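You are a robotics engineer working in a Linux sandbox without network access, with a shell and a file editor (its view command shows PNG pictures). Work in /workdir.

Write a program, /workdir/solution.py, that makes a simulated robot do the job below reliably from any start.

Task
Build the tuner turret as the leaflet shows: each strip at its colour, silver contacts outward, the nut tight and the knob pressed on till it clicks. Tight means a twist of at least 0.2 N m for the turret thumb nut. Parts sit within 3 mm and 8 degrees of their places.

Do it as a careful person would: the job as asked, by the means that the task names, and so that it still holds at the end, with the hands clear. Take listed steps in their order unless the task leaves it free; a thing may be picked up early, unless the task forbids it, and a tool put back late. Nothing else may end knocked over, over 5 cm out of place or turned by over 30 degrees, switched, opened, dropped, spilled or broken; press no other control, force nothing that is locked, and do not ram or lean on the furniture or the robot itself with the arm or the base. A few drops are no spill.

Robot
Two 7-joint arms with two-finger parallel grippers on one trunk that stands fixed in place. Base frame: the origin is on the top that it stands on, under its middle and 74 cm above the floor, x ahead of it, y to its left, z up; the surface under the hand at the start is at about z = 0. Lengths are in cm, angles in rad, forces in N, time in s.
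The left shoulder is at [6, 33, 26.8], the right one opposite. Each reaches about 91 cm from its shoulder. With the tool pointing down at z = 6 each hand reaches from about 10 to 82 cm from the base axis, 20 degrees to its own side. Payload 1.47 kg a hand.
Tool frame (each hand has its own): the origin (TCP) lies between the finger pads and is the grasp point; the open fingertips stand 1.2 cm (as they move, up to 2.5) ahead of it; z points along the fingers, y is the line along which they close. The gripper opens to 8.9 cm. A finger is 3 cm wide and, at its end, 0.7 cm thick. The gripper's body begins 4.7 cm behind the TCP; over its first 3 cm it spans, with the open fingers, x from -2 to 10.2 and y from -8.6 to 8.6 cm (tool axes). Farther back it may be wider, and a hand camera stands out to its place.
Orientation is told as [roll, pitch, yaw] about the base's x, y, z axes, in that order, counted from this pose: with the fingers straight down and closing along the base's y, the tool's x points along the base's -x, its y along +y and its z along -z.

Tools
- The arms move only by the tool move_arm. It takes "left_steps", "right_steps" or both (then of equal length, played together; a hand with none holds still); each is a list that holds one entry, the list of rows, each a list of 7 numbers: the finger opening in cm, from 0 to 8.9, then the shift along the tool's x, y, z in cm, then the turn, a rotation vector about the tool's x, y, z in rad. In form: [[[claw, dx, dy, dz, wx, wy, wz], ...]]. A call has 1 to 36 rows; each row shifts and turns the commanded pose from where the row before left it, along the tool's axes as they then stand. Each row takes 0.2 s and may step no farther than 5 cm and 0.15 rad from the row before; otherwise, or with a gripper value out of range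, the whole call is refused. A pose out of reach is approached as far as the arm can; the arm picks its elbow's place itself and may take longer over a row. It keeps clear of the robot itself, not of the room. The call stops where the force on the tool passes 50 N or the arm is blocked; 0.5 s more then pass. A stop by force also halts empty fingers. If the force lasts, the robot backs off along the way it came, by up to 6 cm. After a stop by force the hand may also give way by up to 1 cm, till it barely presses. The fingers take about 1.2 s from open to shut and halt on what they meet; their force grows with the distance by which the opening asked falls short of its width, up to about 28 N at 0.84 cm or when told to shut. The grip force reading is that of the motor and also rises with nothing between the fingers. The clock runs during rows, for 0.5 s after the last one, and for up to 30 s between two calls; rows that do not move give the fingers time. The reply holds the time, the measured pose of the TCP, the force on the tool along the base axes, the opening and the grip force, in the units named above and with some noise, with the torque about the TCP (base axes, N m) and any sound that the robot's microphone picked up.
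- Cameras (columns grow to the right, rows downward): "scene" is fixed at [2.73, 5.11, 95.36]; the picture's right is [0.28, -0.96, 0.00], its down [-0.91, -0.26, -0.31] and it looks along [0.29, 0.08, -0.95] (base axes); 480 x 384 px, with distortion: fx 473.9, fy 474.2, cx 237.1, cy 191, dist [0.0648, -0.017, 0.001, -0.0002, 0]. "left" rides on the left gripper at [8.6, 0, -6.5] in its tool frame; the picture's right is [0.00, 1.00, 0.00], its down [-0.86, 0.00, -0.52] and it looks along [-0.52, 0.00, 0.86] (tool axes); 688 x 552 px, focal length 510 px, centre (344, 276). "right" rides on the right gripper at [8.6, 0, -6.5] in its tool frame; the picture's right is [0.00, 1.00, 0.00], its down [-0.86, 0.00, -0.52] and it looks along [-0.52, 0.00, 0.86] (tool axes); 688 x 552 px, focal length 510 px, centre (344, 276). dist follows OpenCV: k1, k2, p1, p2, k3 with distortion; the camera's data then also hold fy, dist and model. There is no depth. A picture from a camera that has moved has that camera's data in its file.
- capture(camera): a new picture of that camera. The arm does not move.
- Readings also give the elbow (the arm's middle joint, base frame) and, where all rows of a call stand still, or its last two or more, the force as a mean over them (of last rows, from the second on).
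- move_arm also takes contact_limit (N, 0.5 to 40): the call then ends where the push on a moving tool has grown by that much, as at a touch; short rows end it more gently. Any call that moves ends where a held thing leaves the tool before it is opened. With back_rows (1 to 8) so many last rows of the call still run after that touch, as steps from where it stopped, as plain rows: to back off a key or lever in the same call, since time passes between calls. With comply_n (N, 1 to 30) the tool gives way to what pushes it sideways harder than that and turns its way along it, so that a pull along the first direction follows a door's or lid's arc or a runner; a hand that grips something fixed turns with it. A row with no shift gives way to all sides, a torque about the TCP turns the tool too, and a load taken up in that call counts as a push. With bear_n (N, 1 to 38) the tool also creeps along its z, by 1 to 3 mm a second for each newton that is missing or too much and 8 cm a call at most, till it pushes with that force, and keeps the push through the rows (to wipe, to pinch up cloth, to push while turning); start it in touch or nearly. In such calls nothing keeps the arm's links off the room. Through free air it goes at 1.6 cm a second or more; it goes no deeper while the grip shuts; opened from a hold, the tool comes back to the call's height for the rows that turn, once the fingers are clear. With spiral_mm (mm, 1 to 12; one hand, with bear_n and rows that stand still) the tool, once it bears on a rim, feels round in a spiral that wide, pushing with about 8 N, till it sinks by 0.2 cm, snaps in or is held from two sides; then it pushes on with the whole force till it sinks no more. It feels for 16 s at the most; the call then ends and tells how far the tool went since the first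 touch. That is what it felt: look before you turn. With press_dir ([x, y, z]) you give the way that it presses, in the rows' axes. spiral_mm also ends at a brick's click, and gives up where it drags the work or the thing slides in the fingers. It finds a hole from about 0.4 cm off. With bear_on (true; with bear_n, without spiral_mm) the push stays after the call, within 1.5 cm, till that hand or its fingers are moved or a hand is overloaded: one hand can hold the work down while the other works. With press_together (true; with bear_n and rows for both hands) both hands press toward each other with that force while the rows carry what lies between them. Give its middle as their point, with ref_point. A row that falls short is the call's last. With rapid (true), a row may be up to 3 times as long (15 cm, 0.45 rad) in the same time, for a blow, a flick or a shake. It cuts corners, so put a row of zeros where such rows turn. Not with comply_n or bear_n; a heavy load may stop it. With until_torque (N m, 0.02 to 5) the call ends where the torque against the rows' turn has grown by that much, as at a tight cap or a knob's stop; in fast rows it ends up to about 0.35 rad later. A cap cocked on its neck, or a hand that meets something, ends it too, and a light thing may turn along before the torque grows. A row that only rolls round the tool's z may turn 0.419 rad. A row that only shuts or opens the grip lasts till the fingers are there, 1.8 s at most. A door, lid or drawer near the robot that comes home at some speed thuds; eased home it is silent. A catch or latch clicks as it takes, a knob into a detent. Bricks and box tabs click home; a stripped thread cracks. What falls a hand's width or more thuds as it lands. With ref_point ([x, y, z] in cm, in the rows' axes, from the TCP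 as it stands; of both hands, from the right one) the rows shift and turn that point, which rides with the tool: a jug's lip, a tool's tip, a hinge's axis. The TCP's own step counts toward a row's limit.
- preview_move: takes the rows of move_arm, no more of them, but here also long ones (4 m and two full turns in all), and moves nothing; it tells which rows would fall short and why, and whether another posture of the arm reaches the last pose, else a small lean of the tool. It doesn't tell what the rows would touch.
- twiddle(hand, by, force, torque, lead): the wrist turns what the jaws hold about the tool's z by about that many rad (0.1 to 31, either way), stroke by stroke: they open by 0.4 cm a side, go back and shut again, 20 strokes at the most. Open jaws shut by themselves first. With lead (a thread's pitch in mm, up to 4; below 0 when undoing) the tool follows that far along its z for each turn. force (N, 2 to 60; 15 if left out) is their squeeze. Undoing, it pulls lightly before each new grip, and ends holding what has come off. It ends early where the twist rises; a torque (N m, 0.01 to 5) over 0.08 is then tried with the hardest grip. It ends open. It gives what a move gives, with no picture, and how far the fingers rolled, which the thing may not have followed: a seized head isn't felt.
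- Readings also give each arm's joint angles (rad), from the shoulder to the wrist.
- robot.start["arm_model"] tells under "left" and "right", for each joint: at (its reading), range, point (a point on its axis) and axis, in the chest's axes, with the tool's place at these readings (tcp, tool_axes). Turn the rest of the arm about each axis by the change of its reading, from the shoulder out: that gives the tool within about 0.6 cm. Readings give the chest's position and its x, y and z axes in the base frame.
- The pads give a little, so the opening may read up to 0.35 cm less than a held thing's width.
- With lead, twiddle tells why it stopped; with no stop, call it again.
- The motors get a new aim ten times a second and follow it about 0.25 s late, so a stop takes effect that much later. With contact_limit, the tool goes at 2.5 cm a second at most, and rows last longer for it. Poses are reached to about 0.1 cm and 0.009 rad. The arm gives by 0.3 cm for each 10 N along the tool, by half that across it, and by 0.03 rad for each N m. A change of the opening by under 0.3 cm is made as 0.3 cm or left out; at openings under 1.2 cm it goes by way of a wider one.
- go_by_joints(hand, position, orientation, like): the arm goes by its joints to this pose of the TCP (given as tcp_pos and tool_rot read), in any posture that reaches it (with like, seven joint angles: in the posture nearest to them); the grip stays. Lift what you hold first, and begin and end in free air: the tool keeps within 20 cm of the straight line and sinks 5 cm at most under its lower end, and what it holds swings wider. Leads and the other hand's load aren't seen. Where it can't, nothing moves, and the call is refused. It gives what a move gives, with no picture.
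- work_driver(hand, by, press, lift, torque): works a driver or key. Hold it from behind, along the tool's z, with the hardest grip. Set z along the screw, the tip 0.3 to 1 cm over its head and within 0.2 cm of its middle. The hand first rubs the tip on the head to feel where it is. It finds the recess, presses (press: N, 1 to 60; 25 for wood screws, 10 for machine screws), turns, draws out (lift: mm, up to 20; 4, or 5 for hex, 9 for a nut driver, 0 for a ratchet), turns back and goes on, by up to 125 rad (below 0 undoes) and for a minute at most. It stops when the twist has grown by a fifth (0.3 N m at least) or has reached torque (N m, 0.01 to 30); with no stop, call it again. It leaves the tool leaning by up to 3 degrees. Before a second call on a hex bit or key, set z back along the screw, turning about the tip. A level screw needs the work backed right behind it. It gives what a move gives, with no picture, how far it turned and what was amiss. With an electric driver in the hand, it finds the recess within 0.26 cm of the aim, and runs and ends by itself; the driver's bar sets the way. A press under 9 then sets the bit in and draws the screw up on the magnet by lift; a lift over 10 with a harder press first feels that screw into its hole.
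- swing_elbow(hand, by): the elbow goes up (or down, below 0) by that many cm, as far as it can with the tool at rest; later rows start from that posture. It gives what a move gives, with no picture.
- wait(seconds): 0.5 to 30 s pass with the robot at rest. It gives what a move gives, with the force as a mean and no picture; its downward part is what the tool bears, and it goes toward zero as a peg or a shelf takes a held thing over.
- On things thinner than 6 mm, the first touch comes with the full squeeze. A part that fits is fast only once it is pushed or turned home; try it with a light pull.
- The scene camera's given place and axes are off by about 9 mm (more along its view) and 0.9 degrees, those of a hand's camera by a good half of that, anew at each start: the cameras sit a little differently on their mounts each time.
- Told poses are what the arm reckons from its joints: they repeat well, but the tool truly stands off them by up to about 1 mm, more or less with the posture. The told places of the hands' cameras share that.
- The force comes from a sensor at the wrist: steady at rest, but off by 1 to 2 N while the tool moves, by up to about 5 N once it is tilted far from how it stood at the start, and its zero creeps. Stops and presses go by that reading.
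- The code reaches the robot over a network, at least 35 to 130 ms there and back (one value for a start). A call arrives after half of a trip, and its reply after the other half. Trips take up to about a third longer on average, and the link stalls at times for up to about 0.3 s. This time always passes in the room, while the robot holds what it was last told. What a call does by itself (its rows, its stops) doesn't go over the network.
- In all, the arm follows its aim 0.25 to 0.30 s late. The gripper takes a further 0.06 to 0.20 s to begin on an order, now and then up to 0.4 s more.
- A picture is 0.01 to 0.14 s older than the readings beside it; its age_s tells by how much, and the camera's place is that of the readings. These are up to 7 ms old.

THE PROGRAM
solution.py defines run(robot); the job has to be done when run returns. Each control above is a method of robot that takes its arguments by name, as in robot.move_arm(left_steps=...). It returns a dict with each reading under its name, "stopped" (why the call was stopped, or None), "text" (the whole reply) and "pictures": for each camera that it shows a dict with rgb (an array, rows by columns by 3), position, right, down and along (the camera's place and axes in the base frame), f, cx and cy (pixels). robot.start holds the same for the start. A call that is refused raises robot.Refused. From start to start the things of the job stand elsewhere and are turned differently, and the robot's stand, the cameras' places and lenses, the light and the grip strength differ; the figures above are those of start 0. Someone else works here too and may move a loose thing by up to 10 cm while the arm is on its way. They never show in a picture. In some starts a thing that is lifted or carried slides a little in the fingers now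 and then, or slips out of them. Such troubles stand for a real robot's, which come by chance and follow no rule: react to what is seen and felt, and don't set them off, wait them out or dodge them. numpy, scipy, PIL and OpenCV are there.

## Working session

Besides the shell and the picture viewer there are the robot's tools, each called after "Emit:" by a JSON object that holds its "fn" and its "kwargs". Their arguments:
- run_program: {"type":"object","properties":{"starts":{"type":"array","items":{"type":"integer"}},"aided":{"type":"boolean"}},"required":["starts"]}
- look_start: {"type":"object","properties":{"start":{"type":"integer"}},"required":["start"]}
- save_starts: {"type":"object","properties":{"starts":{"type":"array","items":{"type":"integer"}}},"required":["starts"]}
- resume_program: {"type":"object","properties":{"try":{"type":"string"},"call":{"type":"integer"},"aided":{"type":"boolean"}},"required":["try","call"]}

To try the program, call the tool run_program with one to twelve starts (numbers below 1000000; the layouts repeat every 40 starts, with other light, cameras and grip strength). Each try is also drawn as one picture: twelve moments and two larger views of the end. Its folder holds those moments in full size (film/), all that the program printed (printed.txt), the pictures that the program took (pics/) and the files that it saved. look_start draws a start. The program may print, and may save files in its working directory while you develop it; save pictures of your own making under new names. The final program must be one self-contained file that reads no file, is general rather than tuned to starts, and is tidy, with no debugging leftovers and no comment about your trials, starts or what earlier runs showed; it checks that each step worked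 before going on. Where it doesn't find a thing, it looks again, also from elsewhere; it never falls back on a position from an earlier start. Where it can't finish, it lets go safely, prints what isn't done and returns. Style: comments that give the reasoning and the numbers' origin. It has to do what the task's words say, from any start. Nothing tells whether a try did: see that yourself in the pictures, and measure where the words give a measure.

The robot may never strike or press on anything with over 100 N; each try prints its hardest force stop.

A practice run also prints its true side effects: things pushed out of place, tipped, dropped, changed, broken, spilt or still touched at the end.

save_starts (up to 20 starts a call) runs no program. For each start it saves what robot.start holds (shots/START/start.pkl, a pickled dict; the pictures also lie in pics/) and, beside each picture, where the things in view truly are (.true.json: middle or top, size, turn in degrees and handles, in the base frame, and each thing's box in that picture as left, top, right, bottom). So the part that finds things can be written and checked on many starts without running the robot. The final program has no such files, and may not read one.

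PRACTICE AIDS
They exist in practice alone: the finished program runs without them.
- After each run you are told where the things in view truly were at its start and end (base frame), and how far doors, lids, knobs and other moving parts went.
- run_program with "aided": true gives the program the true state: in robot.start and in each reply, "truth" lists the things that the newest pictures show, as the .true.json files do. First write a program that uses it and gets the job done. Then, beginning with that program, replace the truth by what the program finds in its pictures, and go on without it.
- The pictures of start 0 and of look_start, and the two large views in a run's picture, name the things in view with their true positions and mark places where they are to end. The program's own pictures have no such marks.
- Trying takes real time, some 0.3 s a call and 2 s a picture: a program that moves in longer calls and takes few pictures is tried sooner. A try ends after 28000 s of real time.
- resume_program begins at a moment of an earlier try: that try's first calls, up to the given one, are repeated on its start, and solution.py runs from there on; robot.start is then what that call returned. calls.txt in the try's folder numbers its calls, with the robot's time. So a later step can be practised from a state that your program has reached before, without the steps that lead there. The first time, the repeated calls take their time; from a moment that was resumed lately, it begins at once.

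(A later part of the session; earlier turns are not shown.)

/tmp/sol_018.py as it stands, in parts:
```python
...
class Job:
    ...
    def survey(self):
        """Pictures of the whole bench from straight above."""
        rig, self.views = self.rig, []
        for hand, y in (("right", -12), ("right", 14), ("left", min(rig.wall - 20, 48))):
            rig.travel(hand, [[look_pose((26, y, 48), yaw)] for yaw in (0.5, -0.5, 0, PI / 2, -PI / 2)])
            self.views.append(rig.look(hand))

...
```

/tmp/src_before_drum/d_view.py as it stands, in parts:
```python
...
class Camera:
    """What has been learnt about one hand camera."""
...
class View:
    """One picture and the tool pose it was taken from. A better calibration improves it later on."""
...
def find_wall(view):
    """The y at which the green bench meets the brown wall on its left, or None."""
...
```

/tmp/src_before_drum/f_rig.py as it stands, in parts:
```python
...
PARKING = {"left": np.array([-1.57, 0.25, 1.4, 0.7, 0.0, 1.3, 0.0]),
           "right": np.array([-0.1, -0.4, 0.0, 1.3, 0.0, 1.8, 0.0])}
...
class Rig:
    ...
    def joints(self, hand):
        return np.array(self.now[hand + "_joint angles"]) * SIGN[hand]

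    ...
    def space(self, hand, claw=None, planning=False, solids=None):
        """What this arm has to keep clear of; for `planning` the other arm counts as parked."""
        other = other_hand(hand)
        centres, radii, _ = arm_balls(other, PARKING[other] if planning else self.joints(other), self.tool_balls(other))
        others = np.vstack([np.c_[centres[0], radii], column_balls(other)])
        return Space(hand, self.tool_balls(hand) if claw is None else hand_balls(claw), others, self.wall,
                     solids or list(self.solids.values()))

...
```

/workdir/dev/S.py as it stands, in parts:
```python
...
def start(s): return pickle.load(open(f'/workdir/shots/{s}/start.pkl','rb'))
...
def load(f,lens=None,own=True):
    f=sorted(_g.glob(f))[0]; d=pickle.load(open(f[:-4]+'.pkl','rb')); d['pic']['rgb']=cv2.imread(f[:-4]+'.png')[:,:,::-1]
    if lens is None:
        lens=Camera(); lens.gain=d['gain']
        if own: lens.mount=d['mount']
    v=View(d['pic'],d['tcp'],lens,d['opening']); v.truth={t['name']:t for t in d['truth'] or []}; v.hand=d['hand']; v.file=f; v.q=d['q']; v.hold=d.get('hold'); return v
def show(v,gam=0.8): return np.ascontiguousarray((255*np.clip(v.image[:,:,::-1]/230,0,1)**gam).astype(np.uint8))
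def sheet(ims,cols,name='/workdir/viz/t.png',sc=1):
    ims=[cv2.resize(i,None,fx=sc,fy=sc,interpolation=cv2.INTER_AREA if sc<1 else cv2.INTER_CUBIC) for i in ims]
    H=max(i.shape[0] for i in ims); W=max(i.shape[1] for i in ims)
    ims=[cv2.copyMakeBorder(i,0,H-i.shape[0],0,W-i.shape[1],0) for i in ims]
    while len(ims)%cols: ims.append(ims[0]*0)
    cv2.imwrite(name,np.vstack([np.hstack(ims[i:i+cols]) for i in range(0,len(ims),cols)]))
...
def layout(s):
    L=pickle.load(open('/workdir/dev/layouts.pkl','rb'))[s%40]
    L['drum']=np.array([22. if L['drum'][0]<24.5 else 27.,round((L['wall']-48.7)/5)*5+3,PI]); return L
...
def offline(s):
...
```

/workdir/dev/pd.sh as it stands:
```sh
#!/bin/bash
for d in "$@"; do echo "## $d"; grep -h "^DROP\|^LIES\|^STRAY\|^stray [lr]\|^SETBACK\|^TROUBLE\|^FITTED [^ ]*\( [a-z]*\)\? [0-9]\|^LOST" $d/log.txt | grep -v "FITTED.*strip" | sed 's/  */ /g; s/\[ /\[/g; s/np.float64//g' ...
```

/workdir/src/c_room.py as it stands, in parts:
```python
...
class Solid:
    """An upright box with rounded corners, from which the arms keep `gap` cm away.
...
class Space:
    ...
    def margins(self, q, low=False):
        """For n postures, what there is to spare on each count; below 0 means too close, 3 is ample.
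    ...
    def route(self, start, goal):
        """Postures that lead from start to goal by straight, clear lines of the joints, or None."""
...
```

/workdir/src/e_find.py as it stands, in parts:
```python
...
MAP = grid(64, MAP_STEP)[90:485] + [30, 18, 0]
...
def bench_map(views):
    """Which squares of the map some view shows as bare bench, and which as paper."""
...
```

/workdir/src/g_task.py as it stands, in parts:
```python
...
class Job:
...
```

```bash
cd /workdir && cat > /tmp/a.py <<'EOF'
exec(open('/workdir/dev/S.py').read())
import time
v=load('runs/040_start124/v004*.png'); q=v.q; print(q)
L=layout(124); print(L['wall'],L['drum'])
job=offline(124); rig=job.rig
rig.solids={'a':Solid((65.5,33.34),30,half=(15,19.25),yaw=-0.14,lean=0.42,gap=1.0),'b':Solid((61.46,-37.74),30,half=(15,24.5),yaw=-0.02,lean=0.42,gap=1.0)}
sp=rig.space('left',6.0,True)
print(sp.margins(q))
q0=load('runs/040_start124/v003*.png').q
for s in np.linspace(0,1,11): print(sp.margins(q+(q0-q)*s))
t=time.time(); print(sp.route(q,PARKING['left']),time.time()-t)
EOF
python /tmp/a.py; grep -n "wall" runs/040_start124/log.txt | head -3
```

```text
[-1.7   1.1   2.32  2.1  -0.56  1.93 -1.86]
74.5537575578925 [27.   28.    3.14]
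[[ 32.42  34.16  17.69   4.41  10.78   6.66  21.74 142.34   9.21  29.63   0.4   94.75 176.15]]
[[ 32.42  34.16  17.69   4.41  10.78   6.66  21.74 142.34   9.21  29.63   0.4   94.75 176.15]]
[[ 32.31  34.58  17.22   4.43  11.37   7.34  22.43 143.53   9.38  30.02   1.25  97.03 174.74]]
[[ 32.2   34.98  16.76   4.46  12.04   7.91  23.17 145.23   9.54  30.41   2.08  99.52 173.54]]
[[ 32.09  35.37  16.32   4.49  12.72   8.35  23.96 147.59   9.7   30.79   2.89 102.22 172.55]]
[[ 31.98  35.74  15.91   4.52  13.46   8.76  24.77 150.62   9.87  31.19   3.67 105.11 171.75]]
[[ 31.87  36.08  15.52   4.57  14.25   9.19  25.62 154.29  10.04  31.58   4.42 107.61 171.16]]
[[ 31.76  36.41  15.14   4.62  15.06   9.67  26.5  158.57   9.2   31.97   5.15 108.32 170.76]]
[[ 31.65  36.71  14.79   4.67  15.9   10.22  27.4  163.43   8.05  32.36   5.86 109.19 170.55]]
[[ 31.54  36.98  14.46   4.73  16.78  10.78  28.31 168.85   6.9   32.75   6.53 110.23 170.52]]
[[ 31.43  37.22  14.14   4.79  17.71  11.38  29.25 174.78   5.74  33.13   7.18 111.43 170.68]]
[[ 31.32  37.44  13.84   4.86  18.65  12.05  30.2  181.04   4.59  33.53   7.8  112.78 171.01]]
[array([-1.7 ,  1.1 ,  2.32,  2.1 , -0.56,  1.93, -1.86]), array([-1.7 ,  0.56,  1.83,  1.28, -0.23,  1.55, -0.78]), array([-1.63,  0.35,  1.56,  0.9 , -0.08,  1.38, -0.27]), array([-1.57,  0.25,  1.4 ,  0.7 ,  0.  ,  1.3 ,  0.  ])] 0.14210081100463867
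```

```bash
cd /workdir && tail -22 runs/040_start124/log.txt | cut -c1-200; grep -c "no route" runs/040_start124/log.txt; tail -4 runs/040_start124/calls.txt | cut -c1-600; ls runs/040_start124 runs/040_start124/pics | head -40
```

```text
travel left 0.7 3.5 [ 1.27 -0.92 -1.24  2.31 -0.43  1.66 -2.17]
no route
travel left 0.7 4.7 [-1.49  0.9   1.57  2.    2.74 -1.39  1.35]
no route
travel left 0.7 4.7 [-1.37  0.21  0.73  2.13 -2.83 -1.21  0.78]
no route
travel left 0.7 4.8 [-1.17  0.7   1.33  1.95  2.83 -1.45  0.88]
no route
travel left 0.7 4.8 [-1.41  0.53  1.19  2.03  2.85 -1.45  0.5 ]
no route
no route
no route
no route
no route
no route
no route
no route
no route
no route
no route
no route
no route
65
25 32.0 s go_by_joints
26 33.1 s wait
27 33.1 s capture
28 35.3 s move_arm
runs/040_start124:
calls.txt
film
film.png
log.txt
pics
printed.txt
solution.py
v001_right_survey.pkl
v001_right_survey.png
v002_right_survey.pkl
v002_right_survey.png
v003_left_survey.pkl
v003_left_survey.png
v004_left_survey.pkl
v004_left_survey.png

runs/040_start124/pics:
000_left.json
000_left.png
000_right.json
000_right.png
000_scene.json
000_scene.png
015_right.json
015_right.png
019_right.json
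019_right.png
028_left.json
028_left.png
032_left.json
032_left.png
```

```bash
cd /workdir && cat > /tmp/a.py <<'EOF'
exec(open('/workdir/dev/S.py').read())
import time
v=load('runs/040_start124/v004*.png'); q=v.q; print(q)
job=offline(124); rig=job.rig
rig.solids={'a':Solid((65.5,33.34),30,half=(15,19.25),yaw=-0.14,lean=0.42,gap=1.0),'b':Solid((61.46,-37.74),30,half=(15,24.5),yaw=-0.02,lean=0.42,gap=1.0),'n':Solid((67,-72),30,half=(46,50))}
sp=rig.space('left',6.0,True)
for dq in (0,0.01,-0.01):
    t=time.time(); print(sp.route(q+dq,PARKING['left']) is not None,time.time()-t)
g=np.array([ 0.32,-1.05,-0.35,2.8,-0.31,1.37,1.78]); print(sp.margins(g)); print(sp.route(q,g))
for s in np.linspace(0,1,11): print(sp.margins(q+(PARKING['left']-q)*s))
EOF
python /tmp/a.py
```

```text
[-1.7   1.1   2.32  2.1  -0.56  1.93 -1.86]
True 0.09822702407836914
True 0.06903266906738281
True 0.08787775039672852
[[ 33.54  36.72  26.32   4.47  12.52  13.81  35.82  15.05   3.58  38.55   2.86  90.87 160.32 163.31]]
[array([-1.7 ,  1.1 ,  2.32,  2.1 , -0.56,  1.93, -1.86]), array([-0.99,  0.43,  1.67,  2.  , -0.68,  1.49, -0.93]), array([-0.32, -0.33,  0.82,  2.32, -0.57,  1.5 ,  0.27]), array([ 0.32, -1.05, -0.35,  2.8 , -0.31,  1.37,  1.78])]
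[[ 32.42  34.16  17.69   4.41  10.78   6.66  21.74 142.34   9.21  29.63   0.4   94.75 176.15 135.18]]
[[ 32.52  34.01  14.05   4.4   13.11   9.03  23.41 160.32  10.59  30.82   2.12  82.16 170.47 137.85]]
[[ 32.61  34.37  10.87   4.43  15.38  10.73  25.23 180.83  11.97  32.01   3.72  70.34 161.48 141.28]]
[[ 32.7   36.15   6.69   4.49  17.63  12.38  27.13 205.02  13.35  33.2    5.19  61.98 154.36 145.66]]
[[ 32.8   39.36   3.46   4.51  19.78  13.97  29.11 234.57  14.73  34.4    6.55  60.2  145.08 151.17]]
[[ 32.89  43.74   1.43   4.57  20.69  15.52  31.13 271.1   16.11  35.59   7.78  66.95 136.74 158.01]]
[[ 32.98  48.83  -0.25   4.67  20.85  17.06  30.23 317.24  17.49  36.78   8.9   82.13 134.19 165.04]]
[[ 33.08  51.44  -1.25   4.81  20.33  18.52  29.67 374.04  15.76  37.97   9.9  104.93 139.88 166.19]]
[[ 33.17  53.44  -0.03   4.97  19.36  19.55  30.67 382.71  13.67  38.84  10.77 135.28 157.43 176.39]]
[[ 33.27  54.6    3.17   5.15  18.81  20.34  31.21 386.13  11.57  37.64  11.53 171.43 186.25 194.84]]
[[ 33.36  54.33   5.68   5.35  18.87  21.15  32.12 387.44   9.48  36.45  12.17 211.77 223.92 212.87]]
```

View /workdir/runs/040_start124/film.png

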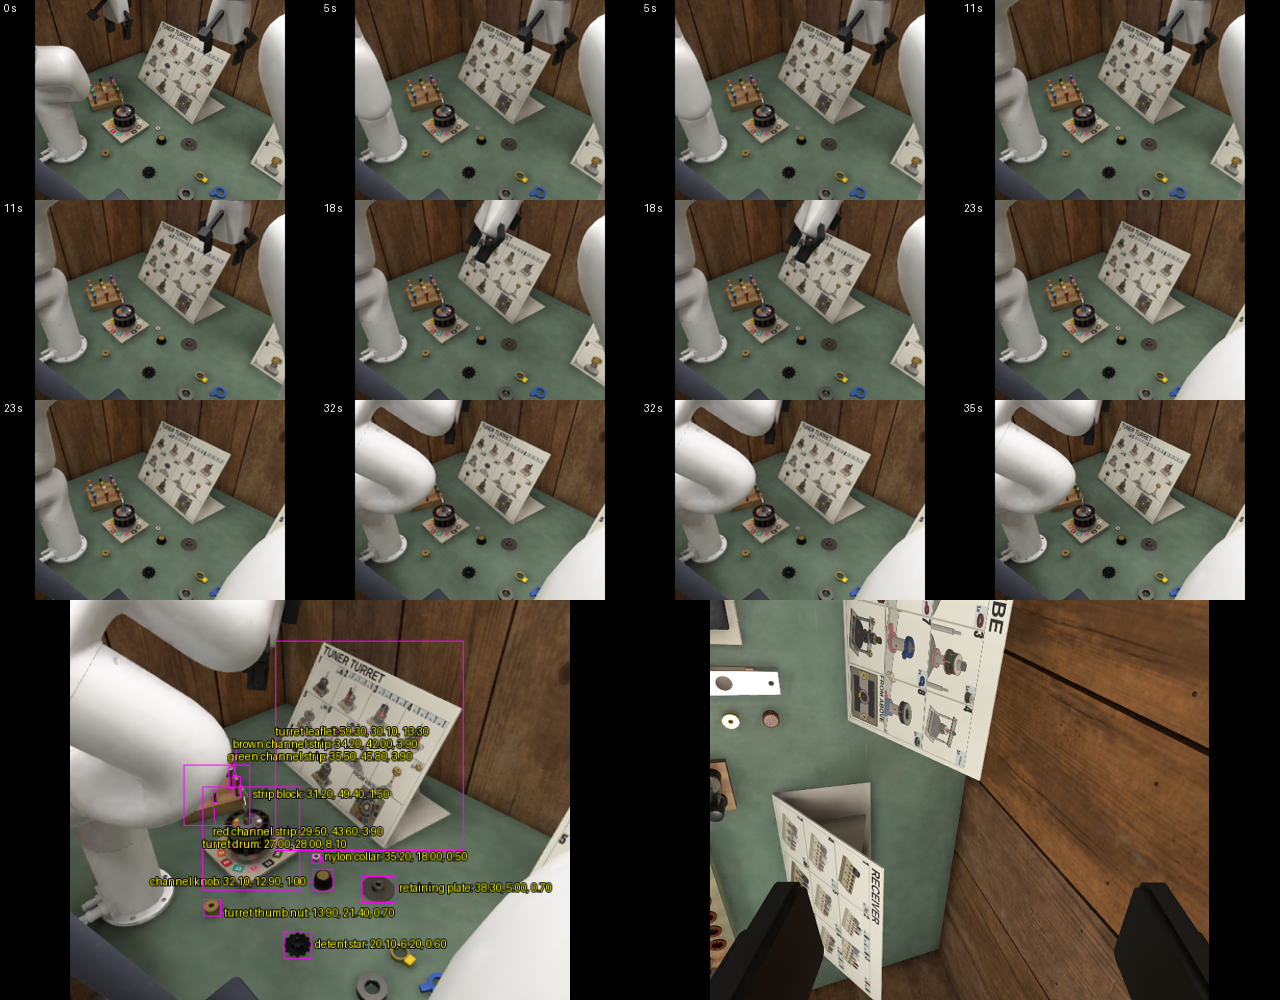

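```bash
cd /workdir && cat > /tmp/x.py <<'EOF'
def run(robot):
    job=Job(robot); rig=job.rig; rig.wall=74.5
    rig.solids={'a':Solid((65.5,33.34),30,half=(15,19.25),yaw=-0.14,lean=0.42,gap=1.0),'b':Solid((61.46,-37.74),30,half=(15,24.5),yaw=-0.02,lean=0.42,gap=1.0),'n':Solid((67,-72),30,half=(46,50))}
    print(rig.joints('left'),rig.joints('right'))
    sp=rig.space('left'); print(sp.margins(rig.joints('left'))); print(sp.route(rig.joints('left'),PARKING['left']))
EOF
python dev/build.py dev/hooks.py /tmp/x.py; cat > /tmp/a.py <<'EOF'
exec(open('/workdir/dev/S.py').read())
import json
j=json.load(open('runs/040_start124/pics/000_left.json')); print(j.keys())
EOF
python /tmp/a.py; grep -n "def find_wall" -A16 src/d_view.py
```

```text
dict_keys(['position', 'right', 'down', 'along', 'f', 'cx', 'cy', 'age_s'])
205:def find_wall(view):
206-    """The y at which the green bench meets the brown wall on its left, or None."""
207-    red, green = view.image[..., 0], view.image[..., 1]
208-    bench = cv2.erode((green > 1.06 * red).astype(np.uint8), np.ones((5, 5), np.uint8)) > 0
209-    wood = cv2.blur((red > 1.2 * green).astype(np.float32), (15, 1)) > 0.9
210-    rows, columns = np.nonzero(bench[:, :-16] & ~bench[:, 1:-15] & wood[:, 16:])
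211-    y = view.points(np.c_[columns + 2.5, rows], 0.0)[:, 1]
212-    y = y[(y > SHOULDER["left"][1] + 8) & (y < 120)]
213-    if len(y) < 60:
214-        return None
215-    support = (np.abs(y[:, None] - y[None]) < 1.0).sum(1)
216-    return float(np.median(y[np.abs(y - y[support.argmax()]) < 1.0])) if support.max() >= 60 else None
```

Emit:
{"fn": "resume_program", "kwargs": {"try": "040_start124", "call": 28}}

```text
start 124: the program ran to its end; ended at 35 s after 0 calls; force stops 0; side effects: none; picture: runs/041_start124/film.png
truly, at the start (base frame, cm): red channel strip middle [29.5, 43.6, 3.9], turned -109.0 degrees; yellow channel strip middle [32.0, 51.2, 3.9], turned -109.0 degrees; green channel strip middle [35.5, 45.8, 3.9], turned -109.0 degrees; blue channel strip middle [24.7, 45.2, 3.9], turned -109.0 degrees; purple channel strip middle [38.0, 53.4, 3.9], turned -109.0 degrees; grey channel strip middle [27.3, 52.8, 3.9], turned -109.0 degrees; white channel strip middle [30.7, 47.4, 3.9], turned -109.0 degrees; brown channel strip middle [34.2, 42.0, 3.9], turned -109.0 degrees; black channel strip middle [33.3, 55.0, 3.9], turned -109.0 degrees; pink channel strip middle [36.7, 49.6, 3.9], turned -109.0 degrees; teal channel strip middle [26.0, 49.0, 3.9], turned -109.0 degrees; retaining plate middle [38.3, 5.0, 0.7], turned -66.0 degrees; detent star middle [20.1, 6.2, 0.6], turned -161.0 degrees; nylon collar middle [35.2, 18.0, 0.5], turned -26.0 degrees; turret thumb nut middle [13.9, 21.4, 0.7], turned 120.0 degrees; channel knob middle [32.1, 12.9, 1.0], turned 172.0 degrees
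truly, at the end (base frame, cm): red channel strip middle [29.5, 43.6, 3.9], turned -109.0 degrees; yellow channel strip middle [32.0, 51.2, 3.9], turned -109.0 degrees; green channel strip middle [35.5, 45.8, 3.9], turned -109.0 degrees; purple channel strip middle [38.0, 53.4, 3.9], turned -109.0 degrees; brown channel strip middle [34.2, 42.0, 3.9], turned -109.0 degrees; black channel strip middle [33.3, 55.0, 3.9], turned -109.0 degrees; pink channel strip middle [36.7, 49.6, 3.9], turned -109.0 degrees; retaining plate middle [38.3, 5.0, 0.7], turned -66.0 degrees; detent star middle [20.1, 6.2, 0.6], turned -161.0 degrees; nylon collar middle [35.2, 18.0, 0.5], turned -26.0 degrees; turret thumb nut middle [13.9, 21.4, 0.7], turned 120.0 degrees; channel knob middle [32.1, 12.9, 1.0], turned 172.0 degrees; turret drum middle [27.0, 28.0, 8.1], turned -90.0 degrees; turret leaflet middle [59.3, 30.1, 13.3], turned -98.0 degrees; strip block middle [31.2, 49.4, 1.5], turned -109.0 degrees
[-1.7   1.1   2.32  2.1  -0.56  1.93 -1.86] [-0.07 -0.4  -0.01  1.3  -0.01  1.8  -1.78]
[[ 32.37  34.13  17.69   4.41  10.78   6.66  21.88 142.3    9.21  29.63   0.4   94.66 176.08 135.18]]
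[array([-1.7 ,  1.1 ,  2.32,  2.1 , -0.56,  1.93, -1.86]), array([-1.69,  0.37,  1.58,  0.99, -0.19,  1.48, -0.31]), array([-1.57,  0.25,  1.4 ,  0.7 ,  0.  ,  1.3 ,  0.  ])]
```

```bash
cd /workdir && cat > /tmp/a.py <<'EOF'
exec(open('/workdir/dev/S.py').read())
import json
v=load('runs/040_start124/v003*.png'); print(find_wall(v))
im=cv2.imread('runs/040_start124/pics/000_left.png'); sc=cv2.imread('runs/040_start124/pics/000_scene.png')
sheet([im,show(v)],2,sc=0.9)
EOF
python /tmp/a.py; ls shots | wc -l; ls shots | head -60 | tr '\n' ' '
```

```text
43.10762675946299
40
0 1 10 11 12 13 14 15 16 17 18 19 2 20 21 22 23 24 25 26 27 28 29 3 30 31 32 33 34 35 36 37 38 39 4 5 6 7 8 9 
```

View /workdir/viz/t.png

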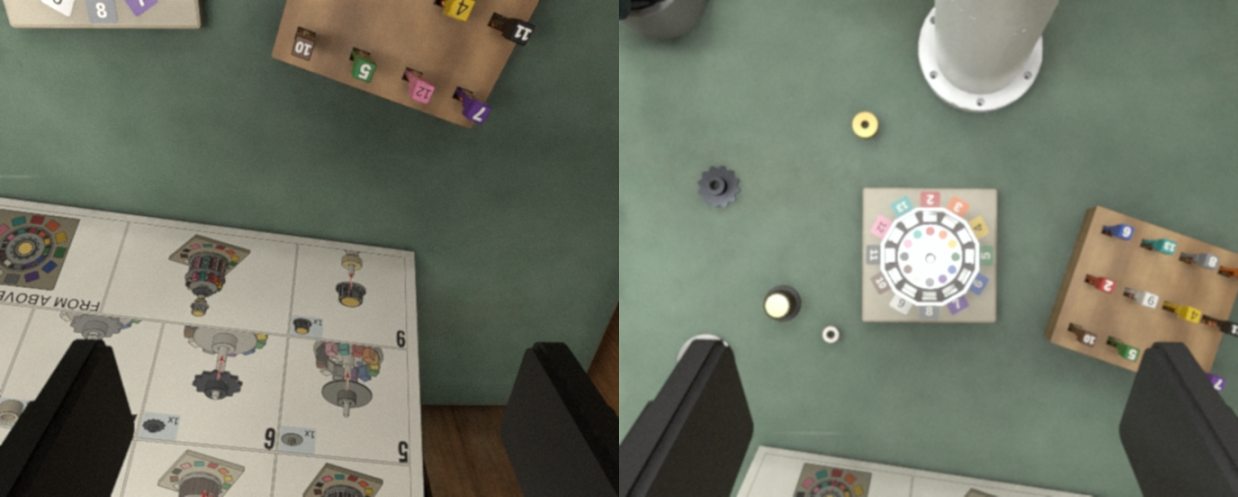

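```bash
cd /workdir && cat > /tmp/a.py <<'EOF'
exec(open('/workdir/dev/S.py').read())
import os
def wall2(views):
    bare=cv2.morphologyEx(bench_map(views)[0].astype(np.uint8),cv2.MORPH_OPEN,np.ones((15,9)))
    return MAP[bare>0,1].max(initial=48)
for s in range(40):
    st=start(s); L=layout(s); v=View(st['pictures']['left'],st['left_tcp_pos'],Camera(),8.9); w=find_wall(v)
    print(s,round(L['drum'][1]+46,1),w and round(w,1),round(wall2([v]),1),end=' | ')
print()
for d in sorted(_g.glob('runs/03[89]*')+_g.glob('runs/040*')):
    s=int(d.split('start')[1]); V=[load(f) for f in sorted(_g.glob(d+'/v00*survey.png'))]
    print(s,layout(s)['drum'][1]+46,[round(wall2(V[:k]),1) for k in (3,4)],end=' | ')
EOF
python /tmp/a.py | sed 's/np.float64//g'
```

```text
0 54.0 53.9 53.8 | 1 49.0 48.5 48.6 | 2 74.0 73.2 73.2 | 3 49.0 48.6 48.6 | 4 74.0 74.6 74.6 | 5 54.0 53.5 53.4 | 6 74.0 73.3 73.4 | 7 54.0 53.7 53.6 | 8 54.0 53.7 53.8 | 9 64.0 64.2 64.2 | 10 49.0 48.2 48.2 | 11 54.0 53.8 53.6 | 12 54.0 53.2 53.2 | 13 74.0 74.4 74.8 | 14 54.0 54.2 54.2 | 15 54.0 53.7 53.8 | 16 49.0 49.7 49.8 | 17 49.0 49.4 49.4 | 18 54.0 53.8 53.8 | 19 54.0 53.7 53.6 | 20 49.0 48.1 48.0 | 21 49.0 48.5 48.4 | 22 49.0 48.7 48.6 | 23 54.0 53.7 53.6 | 24 54.0 53.6 53.6 | 25 59.0 58.9 58.8 | 26 54.0 54.0 54.0 | 27 54.0 53.7 53.6 | 28 54.0 54.1 54.2 | 29 59.0 59.3 59.2 | 30 54.0 53.2 53.2 | 31 54.0 53.6 53.6 | 32 54.0 53.6 53.6 | 33 79.0 79.2 79.6 | 34 54.0 53.4 53.4 | 35 74.0 74.1 74.0 | 36 54.0 54.0 54.0 | 37 79.0 79.2 79.4 | 38 69.0 69.2 69.2 | 39 54.0 53.4 53.4 | 
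100 49.0 [(49.0), (49.0)] | 101 49.0 [(48.6), (48.6)] | 102 49.0 [(48.2), (48.2)] | 103 54.0 [(54.6), (54.6)] | 104 54.0 [(53.4), (53.4)] | 105 59.0 [(59.2), (59.2)] | 106 54.0 [(54.2), (54.2)] | 107 54.0 [(54.2), (54.2)] | 108 54.0 [(53.8), (53.8)] | 109 59.0 [(59.0), (59.0)] | 110 54.0 [(53.0), (53.0)] | 111 54.0 [(54.4), (54.4)] | 112 54.0 [(53.8), (53.8)] | 113 79.0 [(77.8), (77.8)] | 114 54.0 [(53.0), (53.0)] | 115 74.0 [(74.4), (74.4)] | 116 54.0 [(53.8), (53.8)] | 117 79.0 [(79.6), (79.6)] | 118 69.0 [(69.0), (69.0)] | 119 54.0 [(53.8), (53.8)] | 105 59.0 [(58.8), (58.8)] | 109 59.0 [(59.2), (59.2)] | 110 54.0 [(53.0), (53.0)] | 120 54.0 [(53.8), (53.8)] | 121 49.0 [(49.8), (49.8)] | 122 74.0 [(73.2), (73.2)] | 123 49.0 [(49.4), (49.4)] | 124 74.0 [(60.2), (60.2)] | 125 54.0 [(53.6), (53.6)] | 126 74.0 [(73.6), (73.6)] | 127 54.0 [(55.2), (55.2)] | 128 54.0 [(54.2), (54.2)] | 
```

```bash
cd /workdir; ls; ls dev src runs | head -150; wc -l src/*; cat dev/sub.py; cat dev/build.py; cat dev/final.py
```

```text
dev
log.txt
pics
runs
shots
solution.py
src
start0
viz
dev:
S.py
__pycache__
build.py
carve.py
carve2.py
crop.py
drops.sh
final.py
hooks.py
layouts.pkl
layouts.py
lib.py
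m_drum.py
maps.py
mont.py
mount0R.pkl
par_drum.pkl
pd.sh
rep.sh
sub.py
tile.py
vis.py
vox.pkl
x_collect.py
x_drop.py
x_pcollect.py
x_pdrop.py
x_probe.py
x_stand.py
x_survey.py

runs:
002_start1
004_start0
005_start0
006_start0
007_start0
008_start3
009_start33
010_start0
011_start0
012_start0
013_start0
014_start0
015_start1
015_start16
015_start2
015_start20
015_start26
015_start35
016_start1
016_start2
016_start20
016_start35
017_start0
017_start2
018_start1
018_start27
018_start3
018_start35
018_start37
018_start4
019_start35
020_start35
021_start22
021_start37
022_start22
023_start45
023_start47
023_start59
023_start63
023_start69
023_start71
023_start72
023_start78
024_start47
025_start37
026_start46
026_start48
026_start49
026_start50
026_start51
026_start52
026_start53
026_start54
026_start55
026_start57
026_start58
026_start61
027_start50
028_start50
029_start43
029_start44
029_start48
029_start50
029_start54
029_start57
029_start64
029_start65
029_start67
029_start68
029_start70
029_start73
030_start74
030_start75
030_start76
030_start77
030_start79
030_start80
030_start81
030_start82
031_start48
031_start50
031_start54
031_start57
031_start83
031_start84
031_start85
031_start86
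031_start87
031_start88
031_start89
031_start90
032_start41
032_start42
032_start43
032_start44
032_start45
032_start46
032_start47
032_start49
033_start49
034_start42
034_start44
034_start46
034_start49
034_start51
034_start52
035_start41
035_start42
035_start44
035_start45
035_start46
035_start47
035_start49
035_start51
035_start52
035_start53
036_start40
    66 src/a_head.py
   113 src/b_arm.py
   163 src/c_room.py
   216 src/d_view.py
   418 src/e_find.py
   268 src/e_more.py
   220 src/f_rig.py
   728 src/g_task.py
  2192 total
def sub(p,*pairs):
    p='/workdir/'+p; s=open(p).read()
    for a,b in pairs:
        assert s.count(a)==1,(p,s.count(a),a); s=s.replace(a,b)
    open(p,'w').write(s)
def cut(p,a,b,new):
    p='/workdir/'+p; s=open(p).read(); i=s.index(a); j=s.index(b,i) if b else len(s)
    open(p,'w').write(s[:i]+new+s[j:])
"""python dev/build.py [extra.py ...]: joins src/*.py (and the extras) into solution.py"""
import glob,sys
parts=[open(f).read().strip('\n') for f in sorted(glob.glob('/workdir/src/*.py'))+sys.argv[1:]]
open('/workdir/solution.py','w').write('\n\n\n'.join(parts)+'\n')
"""python dev/final.py: joins src/*.py into solution.py without the development calls"""
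import glob,re,ast
text='\n\n\n'.join(open(f).read().strip('\n') for f in sorted(glob.glob('/workdir/src/*.py')))+'\n'
text=re.sub(r'(?m)^ *(log|keep|tag|compare|compare_stray)\(.*\n','',text)
text=text.replace(' as refusal:',':')
ast.parse(text)
open('/workdir/solution.py','w').write(text)
```

```bash
cd /workdir; cat src/a_head.py src/b_arm.py
```

```text
from collections import namedtuple
from functools import cached_property
from itertools import chain, islice, product

import cv2
import numpy as np
from scipy.ndimage import maximum_filter
from scipy.optimize import least_squares, linear_sum_assignment
from scipy.spatial.transform import Rotation
from scipy.special import expit

PI = np.pi
UP = np.array([0.0, 0.0, 1.0])
HANDS = ("left", "right")


def other_hand(hand):
    return HANDS[1 - HANDS.index(hand)]


def turn(axis, angle):
    """Rotation matrices about base axis 0, 1 or 2, for one angle or an array of them."""
    angle = np.asarray(angle, float)
    i, j = (axis + 1) % 3, (axis + 2) % 3
    R = np.zeros(angle.shape + (3, 3))
    R[..., axis, axis] = 1
    R[..., i, i] = R[..., j, j] = np.cos(angle)
    R[..., j, i] = np.sin(angle)
    R[..., i, j] = -np.sin(angle)
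    return R


def rotation(vector):
    return cv2.Rodrigues(np.asarray(vector, float))[0]


def rotation_vector(R):
    return Rotation.from_matrix(R).as_rotvec()


def wrap(angle, period=2 * PI):
    return (angle + period / 2) % period - period / 2


def heading(angle):
    return np.array([np.cos(angle), np.sin(angle), 0.0])


def at_height(place, z):
    return np.array([place[0], place[1], z], float)


def norm(v):
    return np.linalg.norm(v, axis=-1)


TOOL_DOWN = np.diag([-1.0, 1.0, -1.0])      # the tool's axes at roll = pitch = yaw = 0


def tool_axes(yaw, pitch=0.0, roll=0.0):
    """The tool's axes; the camera then rides on the side that faces away from `yaw`."""
    return turn(2, yaw) @ turn(1, pitch) @ turn(0, roll) @ TOOL_DOWN


def tool_angles(R):
    return Rotation.from_matrix(R @ TOOL_DOWN).as_euler("xyz")
# ---------------------------------------------------------------------------------------------
# The arms: kinematics and shape. The lengths are those of robot.start["arm_model"]. The arms
# are mirror images; one chain serves both if the left one's joints 1, 3, 5 and 7 change their sign.
# ---------------------------------------------------------------------------------------------

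SHOULDER = {"left": np.array([6.0, 33.0, 26.8]), "right": np.array([6.0, -33.0, 26.8])}
SIGN = {"left": np.array([-1, 1, -1, 1, -1, 1, -1]), "right": np.ones(7)}
UPPER_ARM = np.array([5.25, 0.0, 29.3])
FOREARM = np.array([-7.75, 0.0, 34.25])
WRIST = np.array([-7.6, 0.0, 24.7])
FLANGE = np.diag([-1.0, -1.0, 1.0])
JOINT_LOW = np.array([-3.054, -2.025, -3.054, -0.052, -3.054, -1.658, -3.054])
JOINT_HIGH = np.array([3.054, 2.059, 3.054, 3.159, 3.054, 3.107, 3.054])


def link_frames(hand, q):
    """Origins (n, 7, 3) and axes (n, 7, 3, 3) of links 1 to 6 and of the tool, for n postures."""
    q = np.atleast_2d(q)
    axes, R = [], np.eye(3)
    for joint in range(7):
        R = R @ turn(1 if joint % 2 else 2, q[:, joint])
        axes.append(R)
    shoulder = np.broadcast_to(SHOULDER[hand], (len(q), 3))
    elbow = shoulder + axes[2] @ UPPER_ARM
    wrist = elbow + axes[3] @ FOREARM
    axes[6] = axes[6] @ FLANGE
    origins = [shoulder, shoulder, shoulder, elbow, wrist, wrist, wrist + axes[5] @ WRIST]
    return np.stack(origins, 1), np.stack(axes, 1)


def tool_pose(hand, q):
    origins, axes = link_frames(hand, q)
    return origins[0, 6], axes[0, 6]


def postures(hand, place, R, rolls):
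    """All postures that reach a tool pose with the last joint at one of the angles `rolls`."""
    R6 = R @ FLANGE @ turn(2, -rolls)
    reach = place - R6 @ WRIST - SHOULDER[hand]
    a, b = norm(UPPER_ARM), norm(FOREARM)
    bend = (norm(reach) ** 2 - a * a - b * b) / (2 * a * b)
    ok = np.abs(bend) < 1
    R6, reach, rolls = R6[ok], reach[ok], rolls[ok]
    q4 = np.arccos(bend[ok]) + np.arctan2(UPPER_ARM[0], UPPER_ARM[2]) - np.arctan2(FOREARM[0], FOREARM[2])
    # The elbow may swivel round the line from shoulder to wrist. Joint 5's axis has to stand
    # square to joint 6's, which leaves two places on that circle.
    line = turn(1, -q4) @ UPPER_ARM + FOREARM
    line /= norm(line)[:, None]
    u = reach / norm(reach)[:, None]
    across = R6[:, :, 1] - u * (R6[:, :, 1] * u).sum(1, keepdims=True)
    cosine = -line[:, 2] * (R6[:, :, 1] * u).sum(1) / (line[:, 0] * norm(across) + 1e-12)
    across /= norm(across)[:, None] + 1e-12
    ok = np.abs(cosine) < 1
    sine = np.sqrt(np.clip(1 - cosine ** 2, 0, 1))
    found = []
    for side in (1, -1):
        v = cosine[:, None] * across + side * sine[:, None] * np.cross(u, across)
        z = line[:, 2:] * u + line[:, :1] * v
        x = line[:, :1] * u - line[:, 2:] * v
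        R4 = np.stack([x, np.cross(z, x), z], 2)
        W = R4.transpose(0, 2, 1) @ R6
        q5, q6 = np.arctan2(-W[:, 0, 1], W[:, 1, 1]), np.arctan2(-W[:, 2, 0], W[:, 2, 2])
        S = R4 @ turn(1, -q4)
        for s in (1, -1):
            found.append(np.stack([np.arctan2(s * S[:, 1, 2], s * S[:, 0, 2]),
                                   s * np.arccos(np.clip(S[:, 2, 2], -1, 1)),
                                   np.arctan2(s * S[:, 2, 1], -s * S[:, 2, 0]), q4, q5, q6, rolls], 1)[ok])
    q = np.vstack(found)
    return q[((q > JOINT_LOW) & (q < JOINT_HIGH)).all(1)]


def _balls(link, *pieces):
    """Rows of (link, x, y, z, radius) that fill the capsules (start, end, radius) of one link."""
    rows = []
    for start, end, radius in pieces:
        n = int(np.ceil(norm(np.subtract(end, start)) / (0.8 * radius))) + 1
        rows += [(link, *p, radius) for p in np.linspace(start, end, n)]
    return rows


# The left arm's links as balls in each link's own frame, measured in the cameras' pictures.
ARM_BALLS = np.array(
    _balls(0, ((0, 0, -12), (0, 0, 0), 4.9), ((0, -3.7, 0), (0, -7.5, 0), 5.2))
    + _balls(1, ((0, -7.5, 4), (0, -7.5, 11), 5.0), ((0, -3.7, 11.5), (0, 0, 12), 5.2))
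    + _balls(2, ((0, 0, 16), (5.25, 0, 29.3), 4.9), ((5.25, 4, 29.3), (5.25, 8, 29.3), 4.8))
    + _balls(3, ((-2.5, 8, 3.2), (-7.75, 7.5, 9.7), 4.6), ((-7.75, 3.7, 10.2), (-7.75, 0, 10.7), 4.7),
             ((-7.75, 0, 14.7), (-7.75, 0, 18.7), 4.5))
    + _balls(4, ((0, 0, -11.5), (0, 0, -11.5), 4.4), ((0, 3.5, -9), (0, 6.5, -5.5), 3.3),
             ((0, 6, -2.7), (0, 6, -2.7), 3.5), ((0, -1, 0), (0, 5, 0), 4.3))
    + _balls(5, ((-3.8, 0, 0), (-7.6, 0, 0), 4.4), ((-7.6, 0, 3.2), (-7.6, 0, 9.5), 4.2)))


def reach_of_tips(opening):
    """How far the fingertips stand ahead of the TCP."""
    return np.interp(opening, [3, 6, 7.5, 8.9], [2.5, 2.15, 1.8, 1.2])


def hand_balls(opening):
    """Rows of (x, y, z, radius) in the tool's frame: housing, knuckles, fingers and camera."""
    w = opening / 2
    rows = [(-3.8, 0, -11, 2.2), (8.9, 0, -6.9, 2.3), (6, 0, -9.7, 1.5)]
    for s in (1, -1):
        rows += [(0, 2 * s, -13, 3.3), (0, 2.6 * s, -9.5, 3.0), (0, s * (w / 2 + 3), -7, 2.3),
                 (0, s * (w + 2.3), -4.3, 2.3), (0, s * (w + 0.7), -1.5, 1.7), (0, s * (w + 0.4), 0.9, 1.6)]
    return np.array(rows)


def arm_balls(hand, q, tool_balls):
    """Centres (n, m, 3), radii (m) and link numbers (m) of the arm with this outline of its tool."""
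    balls = np.vstack([ARM_BALLS * [1, 1, 1 if hand == "left" else -1, 1, 1], np.c_[np.full(len(tool_balls), 6), tool_balls]])
    link = balls[:, 0].astype(int)
    origins, axes = link_frames(hand, q)
    return origins[:, link] + np.einsum("nmij,mj->nmi", axes[:, link], balls[:, 1:4]), balls[:, 4], link
```

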